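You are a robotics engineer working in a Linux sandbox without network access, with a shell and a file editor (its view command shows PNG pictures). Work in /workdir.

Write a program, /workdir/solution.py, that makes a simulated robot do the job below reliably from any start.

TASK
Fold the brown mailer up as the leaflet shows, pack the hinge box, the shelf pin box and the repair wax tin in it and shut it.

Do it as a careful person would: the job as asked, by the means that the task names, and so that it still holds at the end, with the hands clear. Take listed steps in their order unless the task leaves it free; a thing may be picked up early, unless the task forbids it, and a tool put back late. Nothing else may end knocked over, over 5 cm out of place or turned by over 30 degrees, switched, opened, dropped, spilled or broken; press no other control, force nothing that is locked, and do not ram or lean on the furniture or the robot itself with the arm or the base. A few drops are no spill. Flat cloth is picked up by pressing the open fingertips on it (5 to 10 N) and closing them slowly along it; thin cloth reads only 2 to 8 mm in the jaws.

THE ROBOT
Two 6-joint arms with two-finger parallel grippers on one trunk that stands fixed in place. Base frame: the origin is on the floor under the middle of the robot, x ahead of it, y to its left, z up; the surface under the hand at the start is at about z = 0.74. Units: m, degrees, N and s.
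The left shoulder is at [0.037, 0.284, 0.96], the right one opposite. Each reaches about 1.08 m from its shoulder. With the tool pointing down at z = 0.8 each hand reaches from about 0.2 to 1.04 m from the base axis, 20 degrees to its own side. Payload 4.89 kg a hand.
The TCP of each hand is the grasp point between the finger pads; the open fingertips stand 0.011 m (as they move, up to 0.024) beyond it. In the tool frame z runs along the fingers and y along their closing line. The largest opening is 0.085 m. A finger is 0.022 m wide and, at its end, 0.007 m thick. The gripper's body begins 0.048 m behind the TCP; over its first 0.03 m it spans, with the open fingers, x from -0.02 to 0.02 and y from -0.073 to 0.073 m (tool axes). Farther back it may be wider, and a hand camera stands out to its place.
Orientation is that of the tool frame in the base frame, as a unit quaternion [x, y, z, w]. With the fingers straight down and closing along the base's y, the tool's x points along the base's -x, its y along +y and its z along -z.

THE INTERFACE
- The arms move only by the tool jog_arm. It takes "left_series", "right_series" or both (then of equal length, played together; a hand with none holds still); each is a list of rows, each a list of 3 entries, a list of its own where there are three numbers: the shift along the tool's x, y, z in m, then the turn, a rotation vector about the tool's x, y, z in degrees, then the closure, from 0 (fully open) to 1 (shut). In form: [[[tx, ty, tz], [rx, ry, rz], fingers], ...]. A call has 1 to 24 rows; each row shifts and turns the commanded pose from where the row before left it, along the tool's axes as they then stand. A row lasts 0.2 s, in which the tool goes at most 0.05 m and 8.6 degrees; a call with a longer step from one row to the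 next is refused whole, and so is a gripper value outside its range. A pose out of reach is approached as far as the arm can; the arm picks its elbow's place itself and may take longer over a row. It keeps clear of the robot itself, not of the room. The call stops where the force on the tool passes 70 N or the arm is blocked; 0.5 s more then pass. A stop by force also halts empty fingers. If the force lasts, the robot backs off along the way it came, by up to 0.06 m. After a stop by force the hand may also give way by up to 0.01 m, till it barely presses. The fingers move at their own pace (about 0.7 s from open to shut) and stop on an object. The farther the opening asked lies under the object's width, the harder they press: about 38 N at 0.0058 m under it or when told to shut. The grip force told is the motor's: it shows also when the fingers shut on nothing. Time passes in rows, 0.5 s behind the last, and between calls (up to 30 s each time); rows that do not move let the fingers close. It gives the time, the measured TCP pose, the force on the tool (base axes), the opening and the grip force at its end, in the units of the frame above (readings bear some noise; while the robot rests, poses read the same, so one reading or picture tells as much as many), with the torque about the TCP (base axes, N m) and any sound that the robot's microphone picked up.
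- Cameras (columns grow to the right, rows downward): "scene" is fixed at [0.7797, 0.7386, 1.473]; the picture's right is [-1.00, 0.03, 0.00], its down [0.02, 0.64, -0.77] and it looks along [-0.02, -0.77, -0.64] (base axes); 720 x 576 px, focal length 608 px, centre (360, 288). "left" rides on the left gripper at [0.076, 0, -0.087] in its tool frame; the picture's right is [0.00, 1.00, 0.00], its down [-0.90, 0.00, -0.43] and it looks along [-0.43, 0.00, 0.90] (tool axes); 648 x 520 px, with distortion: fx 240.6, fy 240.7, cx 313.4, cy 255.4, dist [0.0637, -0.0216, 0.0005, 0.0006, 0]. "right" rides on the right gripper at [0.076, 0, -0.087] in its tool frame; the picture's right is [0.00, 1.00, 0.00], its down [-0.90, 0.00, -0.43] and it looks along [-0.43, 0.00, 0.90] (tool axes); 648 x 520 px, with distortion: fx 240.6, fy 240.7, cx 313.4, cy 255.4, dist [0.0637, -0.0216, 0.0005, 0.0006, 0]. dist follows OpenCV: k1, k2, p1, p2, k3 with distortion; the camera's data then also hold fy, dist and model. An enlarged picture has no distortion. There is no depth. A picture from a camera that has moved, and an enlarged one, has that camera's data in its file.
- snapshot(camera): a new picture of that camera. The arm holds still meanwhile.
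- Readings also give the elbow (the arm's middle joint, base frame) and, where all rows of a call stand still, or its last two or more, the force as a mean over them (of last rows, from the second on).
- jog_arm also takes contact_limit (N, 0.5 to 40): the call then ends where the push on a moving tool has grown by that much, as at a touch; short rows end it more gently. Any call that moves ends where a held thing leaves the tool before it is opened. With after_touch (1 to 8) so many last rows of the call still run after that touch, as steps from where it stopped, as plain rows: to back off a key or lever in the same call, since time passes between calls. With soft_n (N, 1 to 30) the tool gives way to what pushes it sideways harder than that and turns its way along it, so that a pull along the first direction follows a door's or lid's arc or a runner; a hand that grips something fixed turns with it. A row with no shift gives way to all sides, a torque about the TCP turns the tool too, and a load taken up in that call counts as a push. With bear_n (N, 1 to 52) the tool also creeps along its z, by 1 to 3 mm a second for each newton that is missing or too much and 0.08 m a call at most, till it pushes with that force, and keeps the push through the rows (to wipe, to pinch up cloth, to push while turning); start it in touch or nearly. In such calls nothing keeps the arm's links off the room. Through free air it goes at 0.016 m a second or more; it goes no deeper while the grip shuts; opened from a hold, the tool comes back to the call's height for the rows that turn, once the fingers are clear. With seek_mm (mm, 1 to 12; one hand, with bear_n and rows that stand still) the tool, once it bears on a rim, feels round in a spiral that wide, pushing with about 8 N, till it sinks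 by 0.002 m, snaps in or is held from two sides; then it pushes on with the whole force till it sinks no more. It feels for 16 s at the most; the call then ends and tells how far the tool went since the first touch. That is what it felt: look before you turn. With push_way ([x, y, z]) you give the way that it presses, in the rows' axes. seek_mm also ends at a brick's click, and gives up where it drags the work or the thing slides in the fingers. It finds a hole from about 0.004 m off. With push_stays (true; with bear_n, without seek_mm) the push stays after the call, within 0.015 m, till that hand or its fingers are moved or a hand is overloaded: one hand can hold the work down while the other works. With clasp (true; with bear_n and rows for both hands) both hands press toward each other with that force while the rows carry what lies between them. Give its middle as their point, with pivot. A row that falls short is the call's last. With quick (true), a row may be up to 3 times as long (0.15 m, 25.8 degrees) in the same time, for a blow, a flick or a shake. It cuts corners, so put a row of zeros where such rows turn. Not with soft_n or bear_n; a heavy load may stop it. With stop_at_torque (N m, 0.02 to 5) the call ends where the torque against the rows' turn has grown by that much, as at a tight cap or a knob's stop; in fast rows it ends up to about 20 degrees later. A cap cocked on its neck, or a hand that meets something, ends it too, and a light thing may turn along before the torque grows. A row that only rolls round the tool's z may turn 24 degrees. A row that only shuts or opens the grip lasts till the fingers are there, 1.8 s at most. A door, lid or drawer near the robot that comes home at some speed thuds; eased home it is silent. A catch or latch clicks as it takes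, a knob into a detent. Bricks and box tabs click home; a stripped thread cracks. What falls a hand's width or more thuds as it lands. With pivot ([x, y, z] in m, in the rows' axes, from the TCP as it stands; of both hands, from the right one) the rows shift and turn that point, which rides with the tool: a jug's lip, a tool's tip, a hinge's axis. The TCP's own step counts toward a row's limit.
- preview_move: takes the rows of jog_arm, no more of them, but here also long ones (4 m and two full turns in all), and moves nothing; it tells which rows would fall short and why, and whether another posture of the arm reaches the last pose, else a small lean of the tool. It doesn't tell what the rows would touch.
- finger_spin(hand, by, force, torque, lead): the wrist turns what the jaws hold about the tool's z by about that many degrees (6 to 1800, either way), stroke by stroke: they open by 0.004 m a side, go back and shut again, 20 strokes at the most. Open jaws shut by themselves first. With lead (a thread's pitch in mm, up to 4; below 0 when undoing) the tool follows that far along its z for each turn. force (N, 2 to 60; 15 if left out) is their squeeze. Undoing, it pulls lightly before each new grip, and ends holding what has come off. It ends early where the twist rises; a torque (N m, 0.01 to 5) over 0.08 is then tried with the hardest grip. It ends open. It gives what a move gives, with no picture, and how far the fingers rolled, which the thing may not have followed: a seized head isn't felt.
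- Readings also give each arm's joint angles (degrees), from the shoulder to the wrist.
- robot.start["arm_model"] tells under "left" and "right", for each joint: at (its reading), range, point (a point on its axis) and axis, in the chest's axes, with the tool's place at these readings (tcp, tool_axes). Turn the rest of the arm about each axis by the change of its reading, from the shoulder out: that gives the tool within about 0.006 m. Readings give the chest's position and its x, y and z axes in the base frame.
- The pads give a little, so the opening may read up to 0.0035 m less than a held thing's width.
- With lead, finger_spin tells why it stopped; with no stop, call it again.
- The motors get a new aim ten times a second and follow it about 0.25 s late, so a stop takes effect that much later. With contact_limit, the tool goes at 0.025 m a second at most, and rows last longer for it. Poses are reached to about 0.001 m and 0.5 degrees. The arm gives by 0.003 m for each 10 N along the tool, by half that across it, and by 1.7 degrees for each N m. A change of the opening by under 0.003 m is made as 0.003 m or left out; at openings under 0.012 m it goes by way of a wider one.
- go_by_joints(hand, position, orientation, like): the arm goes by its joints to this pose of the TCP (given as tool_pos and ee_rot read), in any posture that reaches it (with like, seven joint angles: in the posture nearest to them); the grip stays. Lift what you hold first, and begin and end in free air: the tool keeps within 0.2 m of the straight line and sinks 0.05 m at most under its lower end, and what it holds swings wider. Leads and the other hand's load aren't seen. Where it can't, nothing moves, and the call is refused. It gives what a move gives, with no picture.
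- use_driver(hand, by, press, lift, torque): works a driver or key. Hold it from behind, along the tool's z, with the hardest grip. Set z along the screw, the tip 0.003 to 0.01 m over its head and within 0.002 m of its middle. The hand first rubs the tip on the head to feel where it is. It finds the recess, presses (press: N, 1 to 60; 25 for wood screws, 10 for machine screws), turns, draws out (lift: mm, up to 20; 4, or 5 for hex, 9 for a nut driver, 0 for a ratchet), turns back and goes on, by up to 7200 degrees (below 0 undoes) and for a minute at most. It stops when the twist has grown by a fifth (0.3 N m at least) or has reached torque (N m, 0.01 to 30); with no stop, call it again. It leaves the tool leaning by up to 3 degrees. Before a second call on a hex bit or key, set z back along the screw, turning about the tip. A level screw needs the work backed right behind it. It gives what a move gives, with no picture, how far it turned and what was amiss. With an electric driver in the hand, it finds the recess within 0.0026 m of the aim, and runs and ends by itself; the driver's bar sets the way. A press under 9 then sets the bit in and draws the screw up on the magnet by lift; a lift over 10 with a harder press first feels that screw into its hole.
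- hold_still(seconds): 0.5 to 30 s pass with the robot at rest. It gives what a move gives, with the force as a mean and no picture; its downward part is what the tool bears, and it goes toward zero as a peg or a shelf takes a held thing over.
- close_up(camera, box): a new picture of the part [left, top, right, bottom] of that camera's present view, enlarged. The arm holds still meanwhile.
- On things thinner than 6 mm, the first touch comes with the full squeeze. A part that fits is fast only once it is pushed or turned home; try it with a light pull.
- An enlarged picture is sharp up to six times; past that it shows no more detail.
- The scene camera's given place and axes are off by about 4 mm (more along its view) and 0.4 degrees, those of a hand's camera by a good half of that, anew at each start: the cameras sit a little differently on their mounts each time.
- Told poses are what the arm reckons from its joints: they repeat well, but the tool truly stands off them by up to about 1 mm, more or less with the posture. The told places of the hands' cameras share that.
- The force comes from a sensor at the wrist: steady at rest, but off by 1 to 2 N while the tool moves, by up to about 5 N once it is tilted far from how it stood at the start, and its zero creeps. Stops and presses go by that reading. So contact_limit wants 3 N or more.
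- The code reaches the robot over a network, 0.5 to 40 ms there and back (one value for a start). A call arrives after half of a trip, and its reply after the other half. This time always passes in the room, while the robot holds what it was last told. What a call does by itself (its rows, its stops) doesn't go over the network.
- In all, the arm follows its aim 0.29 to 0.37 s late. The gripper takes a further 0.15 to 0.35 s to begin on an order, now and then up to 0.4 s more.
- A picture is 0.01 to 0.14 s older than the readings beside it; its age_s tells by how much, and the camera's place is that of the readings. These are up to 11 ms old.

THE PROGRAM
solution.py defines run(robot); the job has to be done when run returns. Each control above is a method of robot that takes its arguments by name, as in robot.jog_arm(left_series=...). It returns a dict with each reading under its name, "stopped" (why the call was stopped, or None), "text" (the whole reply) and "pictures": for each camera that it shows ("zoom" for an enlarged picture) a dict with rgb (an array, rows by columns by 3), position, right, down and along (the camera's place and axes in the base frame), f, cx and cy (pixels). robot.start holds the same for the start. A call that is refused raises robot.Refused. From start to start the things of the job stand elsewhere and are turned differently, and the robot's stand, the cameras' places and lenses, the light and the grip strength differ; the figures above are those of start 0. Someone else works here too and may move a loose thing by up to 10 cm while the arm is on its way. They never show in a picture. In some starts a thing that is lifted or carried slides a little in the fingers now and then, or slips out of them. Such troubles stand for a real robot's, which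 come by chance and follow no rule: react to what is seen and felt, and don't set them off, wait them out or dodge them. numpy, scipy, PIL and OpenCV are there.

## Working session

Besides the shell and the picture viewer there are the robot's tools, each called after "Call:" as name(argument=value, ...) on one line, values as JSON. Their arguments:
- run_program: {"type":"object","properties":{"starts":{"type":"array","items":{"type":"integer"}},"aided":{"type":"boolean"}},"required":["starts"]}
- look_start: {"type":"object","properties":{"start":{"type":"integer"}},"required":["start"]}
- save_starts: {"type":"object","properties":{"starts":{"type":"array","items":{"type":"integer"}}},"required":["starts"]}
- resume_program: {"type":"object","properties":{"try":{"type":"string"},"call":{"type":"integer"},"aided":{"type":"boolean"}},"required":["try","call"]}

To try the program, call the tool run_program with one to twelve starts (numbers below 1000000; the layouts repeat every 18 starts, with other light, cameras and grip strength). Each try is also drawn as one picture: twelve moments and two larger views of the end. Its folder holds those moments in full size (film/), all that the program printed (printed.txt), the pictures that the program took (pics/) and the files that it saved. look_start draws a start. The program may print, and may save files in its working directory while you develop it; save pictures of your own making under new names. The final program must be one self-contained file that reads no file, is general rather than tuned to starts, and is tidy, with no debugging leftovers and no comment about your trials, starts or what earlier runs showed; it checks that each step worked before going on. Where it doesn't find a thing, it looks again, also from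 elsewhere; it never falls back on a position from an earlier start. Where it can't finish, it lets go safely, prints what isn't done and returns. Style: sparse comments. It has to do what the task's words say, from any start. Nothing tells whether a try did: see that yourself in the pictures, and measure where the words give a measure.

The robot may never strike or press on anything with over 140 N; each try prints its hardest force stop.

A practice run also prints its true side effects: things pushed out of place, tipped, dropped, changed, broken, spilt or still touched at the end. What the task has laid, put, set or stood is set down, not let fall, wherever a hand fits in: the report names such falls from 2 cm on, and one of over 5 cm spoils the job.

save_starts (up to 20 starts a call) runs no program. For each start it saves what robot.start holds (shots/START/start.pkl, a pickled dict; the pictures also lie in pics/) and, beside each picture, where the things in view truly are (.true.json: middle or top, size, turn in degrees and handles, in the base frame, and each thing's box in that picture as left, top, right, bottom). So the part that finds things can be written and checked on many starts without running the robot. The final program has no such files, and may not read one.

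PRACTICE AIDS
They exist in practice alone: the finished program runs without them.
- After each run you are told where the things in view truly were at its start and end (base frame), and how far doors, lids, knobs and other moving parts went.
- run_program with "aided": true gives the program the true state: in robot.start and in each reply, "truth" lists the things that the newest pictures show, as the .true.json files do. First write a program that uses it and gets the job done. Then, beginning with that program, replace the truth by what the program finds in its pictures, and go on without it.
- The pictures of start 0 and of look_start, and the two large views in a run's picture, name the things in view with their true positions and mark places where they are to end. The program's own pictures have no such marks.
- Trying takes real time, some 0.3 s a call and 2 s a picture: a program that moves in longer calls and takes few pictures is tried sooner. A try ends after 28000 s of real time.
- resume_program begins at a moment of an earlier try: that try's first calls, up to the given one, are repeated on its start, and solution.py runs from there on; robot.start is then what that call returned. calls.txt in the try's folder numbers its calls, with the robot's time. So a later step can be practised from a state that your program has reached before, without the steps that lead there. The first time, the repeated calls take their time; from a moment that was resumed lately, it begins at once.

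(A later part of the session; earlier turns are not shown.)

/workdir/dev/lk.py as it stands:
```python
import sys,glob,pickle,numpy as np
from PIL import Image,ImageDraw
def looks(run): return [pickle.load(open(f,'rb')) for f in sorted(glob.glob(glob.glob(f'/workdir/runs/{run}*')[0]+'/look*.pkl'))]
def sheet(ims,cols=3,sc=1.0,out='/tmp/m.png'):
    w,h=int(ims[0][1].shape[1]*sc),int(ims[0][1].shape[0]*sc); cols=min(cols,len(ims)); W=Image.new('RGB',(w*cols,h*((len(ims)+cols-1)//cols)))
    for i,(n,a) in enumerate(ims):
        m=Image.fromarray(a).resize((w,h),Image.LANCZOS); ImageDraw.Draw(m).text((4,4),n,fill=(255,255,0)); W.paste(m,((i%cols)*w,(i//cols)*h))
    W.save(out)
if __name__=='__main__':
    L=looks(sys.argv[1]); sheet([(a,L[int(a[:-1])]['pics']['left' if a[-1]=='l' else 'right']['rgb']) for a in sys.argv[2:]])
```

```bash
cd /workdir/dev; cat b_model.py c_view.py c_truth.py vt.py
```

```text
HINGES, TIN, PINS = "hinge box", "repair wax tin", "shelf pin box"
ITEMS = {HINGES: (85, 42, 19), TIN: (49, 49, 17), PINS: (60, 38, 17)}
LID_LEAN = -6


def blank_panels():
    """name: (parent, outline on the flat blank). Each outline's last edge is its crease."""
    def across(half):
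        return [(u, -v) for u, v in half] + half[::-1]
    ear = [(56, 90), (56, 135), (59, 138), (105, 138), (118, 116), (120, 90)]
    sides = {
        "outer": ("base", [(-55.5, 93), (-55.5, 160), (55.5, 160), (55.5, 93)]),
        "top": ("{} outer", [(-52, 160), (-52, 167), (52, 167), (52, 160)]),
        "inner": ("{} top", [(-52, 167), (-48.5, 231), (48.5, 231), (52, 167)]),
        "front ear": ("front", [(-u, v) for u, v in ear]),
        "back ear": ("back", ear),
        "wing": ("lid", [(122, 82), (131, 104), (146, 122), (165, 138), (197, 138), (218, 82)])}
    panels = {
        "base": (None, across([(-54, 93), (54, 93)])),
        "front": ("base", across([(-54, 90), (-121, 90)])),
        "back": ("base", across([(54, 90), (121, 90)])),
        "lid": ("back", across([(121, 82), (226, 82)])),
        "tuck": ("lid", across([(226, 77), (270, 77), (282, 71), (286, 60)]))}
    for side, (name, (parent, outline)) in itertools.product(NAME, sides.items()):
        panels[f"{NAME[side]} {name}"] = parent.format(NAME[side]), [(u, side * v) for u, v in outline]
    return panels


class Panel:
    def __init__(self, name, parent, outline):
        self.name, self.parent = name, parent
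        self.corners = np.array([(u, v, 1.5) for u, v in outline])
        self.sides = np.roll(self.corners, -1, 0) - self.corners
        self.outward = np.array([unit(np.cross(side, Z)) for side in self.sides])
        self.outward *= np.sign(self.outward[0] @ (self.corners[0] - self.corners.mean(0)))
        self.hinge, self.axis = self.corners[0], np.cross(Z, self.outward[-1])

    def sample(self, panels):
        """Points along the rim, each with its outward direction and the crease it lies on, if any."""
        creases = [p for p in panels if p.parent and self.name in (p.name, p.parent)]
        rim, self.crease = [], []
        for corner, side, outward in zip(self.corners, self.sides, self.outward):
            count = int(np.linalg.norm(side) / 9)
            for k in range(count):
                point = corner + side * (k + 0.5) / count
                rim.append((point, outward))
                self.crease.append(next((p.name for p in creases if abs((point - p.hinge) @ p.outward[-1]) < 0.1), ""))
        self.points, self.normals = np.transpose(rim, (1, 0, 2))

    def covers(self, points):
        return np.all(points @ self.outward.T < np.sum(self.corners * self.outward, 1) + 1, axis=-1)


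PANELS = {name: Panel(name, *rest) for name, rest in blank_panels().items()}
for _panel in PANELS.values():
    _panel.sample(PANELS.values())


def folded(angles):
    """Where each panel stands in the mailer's axes, as rotation and shift from the flat blank."""
    placed = {"base": (np.eye(3), np.zeros(3))}
    for name, panel in PANELS.items():
        if panel.parent:
            (R, t), Q = placed[panel.parent], rot(panel.axis, angles[name])
            placed[name] = R @ Q, R @ (panel.hinge - Q @ panel.hinge) + t
    return placed


def branch(name):
    return [name] + [n for child in PANELS.values() if child.parent == name for n in branch(child.name)]


def visible_rim(angles, camera, names=PANELS):
    """The rim points that a camera at this place sees, as {panel: (points, outward)} on the flat blank."""
    placed, rim = folded(angles), {}
    for name in names:
        panel, (R, t) = PANELS[name], placed[name]
        sight = (camera - t) @ R - panel.points
        cut = np.array([not crease for crease in panel.crease])
        bent = np.array([bool(crease) and angles[crease] > 45 for crease in panel.crease]) & (sight[:, 2] < 0)
        face = np.sign(sight[:, 2]) * np.where(np.sum(sight * panel.normals, 1) > 0, -1.5, 1.5)
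        points = panel.points + np.where(cut[:, None], face[:, None] * Z, panel.normals - Z)
        rim[name] = points[cut | bent], panel.normals[cut | bent]
    points = place_rim(rim, placed)[0]
    seen = np.ones(len(points), bool)
    for name, (R, t) in placed.items():
        ends, eye = (points - t) @ R, (camera - t) @ R
        behind = (ends[:, 2] - 1.5) * np.sign(eye[2] - 1.5) < -2
        part = (1.5 - eye[2]) / np.where(behind, ends[:, 2] - eye[2], 1)
        seen &= ~(behind & PANELS[name].covers(eye + part[:, None] * (ends - eye)))
    parts = np.split(seen, np.cumsum([len(points) for points, _ in rim.values()])[:-1])
    return {name: (points[keep], normals[keep]) for (name, (points, normals)), keep in zip(rim.items(), parts)}


def place_rim(rim, placed):
    """Points, outward directions and tangents in the mailer's axes."""
    parts = [(points @ placed[name][0].T + placed[name][1], normals @ placed[name][0].T,
              np.cross(Z, normals) @ placed[name][0].T) for name, (points, normals) in rim.items()]
    return [np.concatenate(part) for part in zip(*parts)]


class View:
    """A picture from a hand's camera. Its mount, shared by that camera's views, corrects the told place."""

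    def __init__(self, picture, mount):
        self.picture, self.mount = picture, mount
        self.position = 1000 * np.asarray(picture["position"]) - TABLE * Z
        self.axes = np.array([picture[k] for k in ("right", "down", "along")])
        self.focal = np.array([picture["f"], picture.get("fy", picture["f"])])
        self.centre = np.array([picture["cx"], picture["cy"]]) - 0.5
        self.rgb = cv2.GaussianBlur(picture["rgb"].astype(np.float32), (0, 0), 0.7)
        grid = np.mgrid[640:1000:10, -450:550:10, 0:1].reshape(3, -1).T
        pixels, free = self.project(grid)
        colours = self.at(self.rgb, pixels[free])
        self.rgb /= np.median(colours[colours[:, 2] > 0.9 * np.percentile(colours[:, 2], 80)], axis=0)
        red, _, blue = np.moveaxis(self.rgb, -1, 0)
        self.brown = np.clip(((red - blue) / (red + blue + 0.02) - 0.04) / 0.14, 0, 1)

    def project(self, points):
        """Pixels, and which of them lie in the picture and clear of the hand's own fingers."""
        axes = Rotation.from_rotvec(np.radians(self.mount[3:])).as_matrix() @ self.axes
        p = (points - self.position) @ axes.T + self.mount[:3]
        depth = np.maximum(p[..., 2], 1)
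        x, y = p[..., 0] / depth, p[..., 1] / depth
        k1, k2, p1, p2, _ = self.picture["dist"]
        r2 = np.minimum(x * x + y * y, 3)
        k = 1 + r2 * (k1 + r2 * k2)
        pixels = np.stack([x * k + 2 * p1 * x * y + p2 * (r2 + 2 * x * x),
                           y * k + 2 * p2 * x * y + p1 * (r2 + 2 * y * y)], -1) * self.focal + self.centre
        free = ((r2 < 2.5) & (y < np.maximum(0.06, 0.62 * np.abs(x)))
                & np.all((pixels > 4) & (pixels < np.array(self.rgb.shape[1::-1]) - 5), -1))
        return pixels, free

    @staticmethod
    def at(image, pixels):
        flat = pixels.reshape(-1, 2).astype(np.float32)
        padded = np.pad(flat, ((0, 1000 - len(flat) % 1000), (0, 0))).reshape(-1, 1000, 2)
        values = cv2.remap(image, padded, None, cv2.INTER_LINEAR)
        return values.reshape(-1, *image.shape[2:])[:len(flat)].reshape(*pixels.shape[:-1], *image.shape[2:])

    def rim_pixels(self, box, points, tangents):
        pixels, free = self.project(box.point(points))
        along = self.project(box.point(points + tangents))[0] - pixels
        along /= np.linalg.norm(along, axis=1, keepdims=True) + 1e-9
        return pixels, along[:, ::-1] * (1, -1), free

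    def edges(self, pixels, normals, offsets):
        """How sharply the colour changes across each rim point, at these offsets from it."""
        spots = pixels[:, None] + offsets[:, None] * normals[:, None]
        step, side = 0.8 * normals[:, None], 1.5 * normals[:, None, ::-1] * (1, -1)
        a, b = (sum(self.at(self.rgb, spots + s * step + k * side) for k in (-1, 0, 1)) / 3 for s in (-1, 1))
        return np.linalg.norm(a - b, axis=-1) / (0.4 + (a + b).mean(-1) / 2)


class Mailer:
    """The mailer's place and crease angles, fitted to the edges in the pictures."""

    def __init__(self):
        self.box = Frame(760, 40, 0)
        self.angles = {name: 0.0 for name in PANELS if name != "base"}

    def rim(self, view, names=PANELS):
        return visible_rim(self.angles, self.box.local(view.position), names)

    def search(self, views, reach, turn, step):
        """Tries places around the present one for brown inside the outline and table outside it."""
        shifts = np.mgrid[-reach:reach + 1:step, -reach:reach + 1:step, 0:1].reshape(3, -1).T[:, None]
        rims = [[part[::2] for part in place_rim(self.rim(view), folded(self.angles))] for view in views]
        best = -np.inf, None
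        for yaw in np.arange(-turn, turn + 0.1, step / 3):
            box, score = Frame(self.box.x, self.box.y, self.box.yaw + yaw), 0
            for view, (points, outward, _) in zip(views, rims):
                (inside, a), (outside, b) = (view.project(box.point(points + s * step * outward) + shifts) for s in (-0.7, 0.7))
                score = score + np.sum((view.at(view.brown, inside) - view.at(view.brown, outside)) * (a & b), axis=1)
            if score.max() > best[0]:
                best = score.max(), Frame(*(box.origin + shifts[score.argmax(), 0])[:2], box.yaw)
        self.box = best[1]

    def support(self, views, names=PANELS, slack=1.0):
        """For each rim point in sight, how clearly the picture has an edge there, from 0 to 1."""
        found = []
        for view in views:
            points, _, tangents = place_rim(self.rim(view, names), folded(self.angles))
            pixels, normals, free = view.rim_pixels(self.box, points, tangents)
            strength = view.edges(pixels[free], normals[free], np.linspace(-slack, slack, 3)).max(1, initial=0)
            found.append(np.clip((strength - 0.03) / 0.09, 0, 1))
        return np.concatenate(found)

    def scan(self, views, name, low, high):
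        expected, scores = self.angles[name], {}
        for angle in np.arange(low, high + 1, 2.0):
            self.angles[name] = angle
            scores[angle] = np.sum(self.support(views, branch(name)) - 0.4) - abs(angle - expected) / 60
        self.angles[name] = max(scores, key=scores.get)

    def refine(self, views, names=(), mounts=(), windows=(4, 2.5, 1.5)):
        """Least squares on the nearest edges, for the place, these angles and these camera mounts."""
        def apply(values):
            self.box = Frame(*values[:3])
            self.angles.update(zip(names, values[3:]))
            for mount, part in zip(mounts, values[3 + len(names):].reshape(-1, 6)):
                mount[:] = part

        def misfit(values):
            apply(values)
            placed = folded(self.angles)
            errors = np.concatenate([
                np.sum((view.project(self.box.point(place_rim(rim, placed)[0][keep]))[0] - goal) * normals, 1)
                for view, rim, keep, goal, normals in matches])
            return np.r_[errors / (1 + errors ** 2) ** 0.4, (values - prior) / spread]
        values = np.r_[self.box.x, self.box.y, self.box.yaw, [self.angles[n] for n in names], np.ravel(mounts)]
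        prior = np.r_[values[:3 + len(names)], np.zeros(6 * len(mounts))]
        spread = np.r_[20, 20, 10, [4] * len(names), [1.5, 1.5, 1.5, 0.15, 0.15, 0.15] * len(mounts)]
        for window in windows:
            matches, offsets = [], np.linspace(-window, window, 21)
            for view in views:
                rim = self.rim(view)
                points, _, tangents = place_rim(rim, folded(self.angles))
                pixels, normals, free = view.rim_pixels(self.box, points, tangents)
                strength = view.edges(pixels, normals, offsets)
                peak = strength.argmax(1)
                keep = free & (strength.max(1) > 0.07) & (peak > 0) & (peak < 20)
                matches.append((view, rim, keep, (pixels + offsets[peak, None] * normals)[keep], normals[keep]))
            values = least_squares(misfit, values, x_scale=spread, max_nfev=4).x
            apply(values)


HINGES, TIN, PINS = "hinge box", "repair wax tin", "shelf pin box"
ITEMS = {HINGES: (85, 42, 19), TIN: (49, 49, 17), PINS: (60, 38, 17)}
LID_LEAN = -6
import json,pickle,collections
np.set_printoptions(precision=1,suppress=True,linewidth=200)
def pname(n): return n[13:].replace(' wall top',' top').replace(' wall','').replace('lid wing','wing').replace(' flap','')
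def short(n): return {'front':'F','back':'B','lid':'lid','tuck':'T'}.get(n) or n[0].upper()+''.join(w[0] for w in n.split()[1:])
EDGES=[583,585,635,585,635,580,575,583,627,592,633,578,583,585,578,578,635,575]
class Eyes:
    def __init__(s,arms):
        s.arms=arms; s.angles=collections.defaultdict(float); s.items={}; s.n=0; s.T=collections.defaultdict(float); s.TI={}; s.mock=type(arms.robot).__name__=='Mock'; s.prev={}
        s.read(arms.last); s.box=s.true; s.items=dict(s.TI); s.edge=s.find_edge()
    def find_edge(s):
        if s.mock: return s.arms.robot.edge
        C=[(694,-69),(765,59),(748,-52),(765,82),(761,145),(756,64),(752,25),(767,144),(759,26),(730,34),(750,65),(730,19),(761,-34),(763,-30),(766,-57),(745,177),(804,219),(752,131)]
        k=np.argmin([np.hypot(x-s.true.x,y-s.true.y) for x,y in C]); s.k=k
        return EDGES[k]
    def target_y(s):
        if s.mock: return s.arms.robot.y
        return [-30,20,0,20,130,85,20,90,30,55,70,20,0,-20,0,120,110,50][s.k]
    def read(s,r):
        for t in r.get('truth',[]):
            n=t['name']
            if n=='brown mailer': s.true=Frame(t['centre'][0]*1000,t['centre'][1]*1000,(t['yaw']+270)%360-180); s.tilt=t['tilt']
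            elif n in ITEMS: s.TI[n]=Frame(t['centre'][0]*1000,t['centre'][1]*1000,t['yaw']); s.TI[n].z=t['centre'][2]*1000-740; s.TI[n].tilt=t['tilt']
            elif 'now' in t: s.T[pname(n)]=t['now']
    def line(s,tag):
        b=s.true; d=s.box.local(b.origin)
        o='%s: M(%.0f,%.0f,%.1f) d(%.0f,%.0f,%.0f)'%(tag,b.x,b.y,b.yaw,d[0],d[1],b.yaw-s.box.yaw)+(' tilt%.0f'%s.tilt if s.tilt>1.5 else '')
        for n,a in sorted(s.T.items()):
            if abs(a-s.prev.get(n,0))>=2: o+=' %s=%.0f'%(short(n),a); s.prev[n]=a
        for n,f in s.TI.items():
            p=s.prev.get(n)
            if p is not None and np.hypot(f.x-p.x,f.y-p.y)>2: o+=' %s%s y%.0f t%.0f'%(n[:3],np.r_[b.local(f.origin)[:2],f.z].round().astype(int),f.yaw-b.yaw,f.tilt)
            s.prev[n]=f
        return o
    def note(s,tag):
        A=s.arms
        if s.mock: return A.robot.mark(tag)
        s.read(A.last); o='   '+s.line(tag)
        for side in NAME:
            if np.linalg.norm(A.force(side))>3: o+=' %sF%s'%(NAME[side][0],np.round(A.force(side)).astype(int))
            if 1<A.width(side)<84: o+=' %sw%.1f/%.0fN'%(NAME[side][0],A.width(side),A.last[NAME[side]+'_grip_force'])
        print(o+(' clicks %d'%A.clicks if A.clicks else '')); A.clicks=0
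    def shots(s,tag,cams=('left','right')):
        R=[s.arms.robot.snapshot(camera=c) for c in cams]
        for r in R: s.read(r)
        pickle.dump(dict(tag=tag,pics={c:r['pictures'][c] for c,r in zip(cams,R)},last={k:v for k,v in s.arms.last.items() if k not in('pictures','truth')},box=(s.true.x,s.true.y,s.true.yaw),angles=dict(s.T),items={n:(f.x,f.y,f.z,f.yaw,f.tilt) for n,f in s.TI.items()}),open('look%02d.pkl'%s.n,'wb')); s.n+=1
    def survey(s):
        S=Frame(760,30,0)
        for tip,R in (((-20,190,250),tool(90,20,-Y)),((-130,170,250),tool(180,20,-X)),((-40,170,230),tool(90,15,Y))):
            s.arms.move({h:[S.pose(h,tip,R,85)]*3 for h in NAME})
            if s.mock: s.arms.robot.mark('survey')
            else: s.shots('survey')
    def look(s,tag):
        if s.mock: return s.arms.robot.looked(s,tag)
        s.shots(tag); print('[%d] t%.0f '%(s.n-1,s.arms.last['t'])+s.line(tag)); s.box=s.true; s.items=dict(s.TI); s.angles=collections.defaultdict(float,s.T)
    def packed(s,name):
        p=s.box.local(s.items[name].origin); return abs(p[0])<50 and abs(p[1])<84
import time,sys
for f in ('a_core.py','b_model.py','c_view.py'): exec(open('/workdir/dev/'+f).read())
from lk import *
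np.set_printoptions(precision=2,suppress=True,linewidth=200)
def overlay(M,view,sc=2,crop=None):
    im=cv2.resize(view.picture['rgb'],None,fx=sc,fy=sc,interpolation=cv2.INTER_CUBIC)
    p,_,t=place_rim(M.rim(view),folded(M.angles)); px,n,free=view.rim_pixels(M.box,p,t); s=view.edges(px,n,np.linspace(-1,1,3)).max(1)
    for q,k in zip(px[free],s[free]): cv2.circle(im,tuple(np.round(((q+.5)*sc-.5)*16).astype(int)),16,(0,255,0) if k>.07 else (255,0,0),-1,cv2.LINE_AA,4)
    c=np.clip(((px[free].min(0)+px[free].max(0))/2*sc-(324,260)).astype(int),0,(648*sc-648,520*sc-520))
    return im[c[1]:c[1]+520,c[0]:c[0]+648]
def fr(b): return np.array([b.x,b.y,b.yaw])
if __name__=='__main__':
    L=looks('032'); mounts={'left':np.zeros(6),'right':np.zeros(6)}
    V=lambda l:[View(l['pics'][c],mounts[c]) for c in mounts]
    M=Mailer(); t=time.time(); vs=V(L[0]); M.search(vs,168,180,24); print(fr(M.box),time.time()-t); M.search(vs,24,10,6); print(fr(M.box),L[0]['box'])
    allv=[v for l in L[:4] for v in V(l)]
    for v in allv: M.refine([v]); print(fr(M.box))
    t=time.time(); M.refine(allv,mounts=list(mounts.values())); print('bundle',fr(M.box),mounts,time.time()-t)
    for v in allv: M.refine([v]); print(fr(M.box),M.support([v]).mean())
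    sheet([(str(i),overlay(M,allv[i])) for i in (0,1,3)])
```

```bash
cd /workdir; ls runs | tail -8; cat runs/032*/printed.txt; cat dev/lk.py dev/mock.py dev/pr.sh dev/calls.sh dev/grid.py
```

```text
025_start0
026_start0
027_start0
028_start0
029_start0
030_start0
031_start0
032_start4
[3] t15 begin: M(761,145,-34.0) d(0,0,0)
[4] t29 bring the blank to the table's edge: M(684,140,-8.0) d(-61,-47,26)
[5] t39 bring the blank to the table's edge: M(669,132,-1.0) d(-14,-10,7)
   lid over: M(669,131,-2.0) d(0,-1,-1) B=118 lid=9 T=2 rF[-4 -1 31]
   back creased: M(668,132,-2.0) d(-1,-0,-1) B=153 Lbe=-50 lid=-15 Rbe=-50 lF[ 8  2 11] rF[-5 -1 29]
[6] t94 raise the back wall: M(668,132,-2.0) d(-1,-0,-1) Lbe=-27 Rbe=-27
   front held: M(672,132,-1.0) d(4,0,1) B=91 lid=-0 lF[-7  2 30]
   front creased: M(678,130,2.0) d(10,-2,4) F=142 Lfe=-15 Rfe=-15 lF[-2  0 29] rF[-6  2 12]
[7] t131 raise the front wall: M(677,130,2.0) d(9,-2,4) Lfe=-0 Rfe=-0
   ear: M(678,130,1.0) d(1,-0,-1) F=76 Lfe=153 rF[-5 -4 24]
   ear: M(678,131,1.0) d(1,1,-1) B=82 Lbe=151 Lfe=88 lF[0 3 0] rF[-5 -3 24]
[8] t165 fold the left ears in: M(678,131,1.0) d(1,1,-1) Lbe=86
   ear: M(679,131,2.0) d(1,-0,1) Rfe=155 lF[-5  3 24] rF[2 3 1]
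   ear: M(679,130,2.0) d(1,-1,1) Rbe=150 Rfe=88 lF[-5  3 24]
[9] t198 fold the right ears in: M(679,130,2.0) d(1,-1,1)
[10] t223 stand the walls upright: M(679,130,2.0) d(0,0,0) Rbe=86
[11] t250 stand the walls upright: M(680,130,2.0) d(1,-0,0)
[12] t277 stand the walls upright: M(682,129,3.0) d(2,-1,1)
Not done: could not stand the walls upright.
import sys,glob,pickle,numpy as np
from PIL import Image,ImageDraw
def looks(run): return [pickle.load(open(f,'rb')) for f in sorted(glob.glob(glob.glob(f'/workdir/runs/{run}*')[0]+'/look*.pkl'))]
def sheet(ims,cols=3,sc=1.0,out='/tmp/m.png'):
    w,h=int(ims[0][1].shape[1]*sc),int(ims[0][1].shape[0]*sc); cols=min(cols,len(ims)); W=Image.new('RGB',(w*cols,h*((len(ims)+cols-1)//cols)))
    for i,(n,a) in enumerate(ims):
        m=Image.fromarray(a).resize((w,h),Image.LANCZOS); ImageDraw.Draw(m).text((4,4),n,fill=(255,255,0)); W.paste(m,((i%cols)*w,(i//cols)*h))
    W.save(out)
if __name__=='__main__':
    L=looks(sys.argv[1]); sheet([(a,L[int(a[:-1])]['pics']['left' if a[-1]=='l' else 'right']['rgb']) for a in sys.argv[2:]])
import sys,pickle,importlib.util,numpy as np
from scipy.spatial.transform import Rotation as Rot
from scipy.spatial import cKDTree
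from kin import *
class Mock:
    mock=1
    class Refused(Exception): pass
    def __init__(s,edge,y,start=0,verbose=True):
        d=pickle.load(open(f'/workdir/shots/{start}/start.pkl','rb')); s.k={h:Kin(h) for h in('left','right')}; s.y=y; s.edge=edge
        s.p={h:np.array(d[h+'_tool_pos'],float) for h in s.k}; s.R={h:Rot.from_quat(d[h+'_ee_rot']).as_matrix() for h in s.k}; s.g={h:0. for h in s.k}
        for h in s.k: s.k[h].ik(s.p[h],s.R[h],200)
        import json; import glob; s.items=[x for f in glob.glob(f'/workdir/shots/{start}/pics/*.true.json') for x in (lambda j:j if isinstance(j,list) else j['things'])(json.load(open(f)))]; s.n=0; s.rows=0; s.start=s.reply(); s.reset(); s.log=[]; s.verbose=verbose
    def reset(s): s.w=dict(ik=0,hands=999,table=999,fore=999,lim=999,dq=0,trunk=999,elbow=0); s.at={}
    def reply(s):
        r=dict(stopped=None,text='',pictures={},t=s.rows*.2,truth=s.items)
        for h in s.k: r.update({h+'_tool_pos':s.p[h],h+'_ee_rot':Rot.from_matrix(s.R[h]).as_quat(),h+'_contact_force':np.zeros(3),h+'_moment':np.zeros(3),h+'_width':0.085*(1-s.g[h]),h+'_grip_force':0,h+'_joint angles':np.insert(s.k[h].q,2,0)})
        return r
    def upd(s,k,v,lo,note=''):
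        if (v<s.w[k]) if lo else (v>s.w[k]): s.w[k]=v; s.at[k]='%d%s'%(s.n,note)
    def check(s):
        pts={};caps={}
        for h,k in s.k.items():
            X,idx=gripper_pts(round(s.g[h],1)); X=X@s.R[h].T/1000+s.p[h]; pts[h]=X; caps[h]=k.capsules(); B=X[~np.isin(idx,(0,5,1,6))]
            dist=lambda P:np.hypot(np.maximum(s.edge/1000-P[:,0],0),np.maximum(P[:,2]-0.74,0))
            s.upd('table',dist(B).min()*1000,1,h[0])
            for n,(a,b,r) in caps[h].items(): s.upd('table',(dist(np.linspace(a,b,6)).min()-r)*1000,1,h[0]+n)
            s.upd('fore',(segdist(*caps[h]['fore'][:2],X).min()-0.042)*1000,1,h[0])
            Q=np.vstack([np.linspace(a,b,4) for n,(a,b,r) in caps[h].items() if n!='upper']); s.upd('trunk',np.hypot(np.maximum(Q[:,0]-0.16,0),np.maximum(Q[:,2]-0.8,0)).min()*1000,1,h[0]); s.upd('elbow',k.q[2],0,h[0])
            m=np.minimum(k.q-k.rng[:,0],k.rng[:,1]-k.q); s.upd('lim',m.min(),1,h[0]+'j%d'%m.argmin())
        s.upd('hands',cKDTree(pts['left']).query(pts['right'][::3])[0].min()*1000,1,'gg')
        for h,o in(('left','right'),('right','left')):
            for n,(a,b,r) in caps[h].items():
                s.upd('hands',(segdist(a,b,pts[o]).min()-r)*1000,1,h[0]+n+'-g')
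                if h=='left':
                    for n2,(a2,b2,r2) in caps[o].items(): s.upd('hands',(segdist(a,b,np.linspace(a2,b2,10)).min()-r-r2)*1000,1,n+'-'+n2)
    def jog_arm(s,left_series=None,right_series=None,**kw):
        s.n+=1; S={h:w for h,w in(('left',left_series),('right',right_series)) if w}
        N=len(next(iter(S.values()))); assert N<=24
        for i in range(N):
            s.rows+=1
            for h,w in S.items():
                t,r,g=w[i]; assert np.linalg.norm(t)<=0.05 and (np.linalg.norm(r)<=8.6),(t,r)
                s.p[h]=s.p[h]+s.R[h]@t; s.R[h]=s.R[h]@Rot.from_rotvec(np.radians(r)).as_matrix(); s.g[h]=g
                q=s.k[h].q.copy(); s.upd('ik',s.k[h].ik(s.p[h],s.R[h])*1000,0,h[0]); s.upd('dq',np.abs(s.k[h].q-q).max(),0,h[0])
            if i%2==1 or i==N-1: s.check()
        return s.reply()
    def hold_still(s,seconds): s.n+=1; return s.reply()
    def mark(s,name):
        w=s.w; B=dict(ik=w['ik']>1,hands=w['hands']<12,table=w['table']<8,fore=w['fore']<10,lim=w['lim']<2,dq=w['dq']>25,trunk=w['trunk']<58,elbow=w['elbow']>159); bad=any(B.values())
        if s.verbose or bad: sys.stderr.write(('BAD ' if bad else '    ')+'%-12s'%name+' '+' '.join('%s %.0f(%s)'%(k,v,s.at.get(k,'')) for k,v in w.items() if s.verbose or B[k])+'\n')
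        s.log.append((name,{h:(s.p[h].copy(),s.R[h].copy(),s.g[h],s.k[h].q.copy()) for h in s.k})); s.reset()
    def looked(s,E,tag):
        s.mark('look '+tag[:22]); F=type(E.box); A=E.angles
        if 'bring' in tag: E.box=F(s.edge+(22 if A['back'] else 32),s.y,0)
        if 'back wall' in tag: A['back']=88
        if 'front wall' in tag: A['front']=86
        for h in('left','right'):
            if h+' ears' in tag: A[h+' front ear']=A[h+' back ear']=90
            if 'raise the '+h in tag: A[h+' outer']=38
            if 'lock' in tag: A[h+' outer']=A[h+' inner']=90
            if 'wings' in tag: A[h+' wing']=90
        if 'upright' in tag: A['back']=A['front']=91
        if 'pack the' in tag: E.items[tag[9:]]=E.box
        if 'tuck' in tag: A['tuck']=60
        if 'shut' in tag: A['lid']=90
def load():
    sp=importlib.util.spec_from_file_location('sol','/workdir/solution.py'); m=importlib.util.module_from_spec(sp); sp.loader.exec_module(m); return m
if __name__=='__main__':
    m=load()
    for a in sys.argv[1:]:
        edge,y,start,*v=map(int,a.split(',')); sys.stderr.write('--- edge %d y %d\n'%(edge,y))
        R=Mock(edge,y,start,verbose=bool(v)); m.run(R); R.mark('end'); sys.stderr.write('calls %d rows %d\n'%(R.n,R.rows))
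#!/bin/bash
d=${1:-$(ls -dt /workdir/runs/*/ | head -1)}; cut -c1-200 $d/printed.txt
#!/bin/bash
d=${2:-$(ls -dt /workdir/runs/*/ | head -1)}; tail -${1:-20} $d/calls.txt | awk '{printf "%s:%s ",$1,substr($4,1,4)}'; echo
import sys,mock,numpy as np
m=mock.load()
def stage(edge,y,over,fn,near=1,late=False,verbose=False):
    R=mock.Mock(edge,y,0,verbose=verbose); J=m.Job(R); J.eyes.box=m.Frame(max(edge+75,690) if late else edge+over,y,0); J.near=near; J.park(); R.reset()
    R.mark=lambda n:None
    fn(J); J.park(); w=R.w
    B=dict(ik=w['ik']>1,hands=w['hands']<15,table=w['table']<8,fore=w['fore']<10,lim=w['lim']<8,dq=w['dq']>25,trunk=w['trunk']<58,elbow=w['elbow']>159)
    return ' '.join('%s %.0f(%s)'%(k,v,R.at.get(k,'')) for k,v in w.items() if B[k] or verbose) or 'ok'
if __name__=='__main__':
    for name,over,fn in (('back',32,lambda J:J.back_wall(0)),('front',32,lambda J:J.front_wall(0))):
        for edge in (570,640):
            for y in (-70,0,70,140): print(name,edge,y,'pusher left:',stage(edge,y,over,fn))
```

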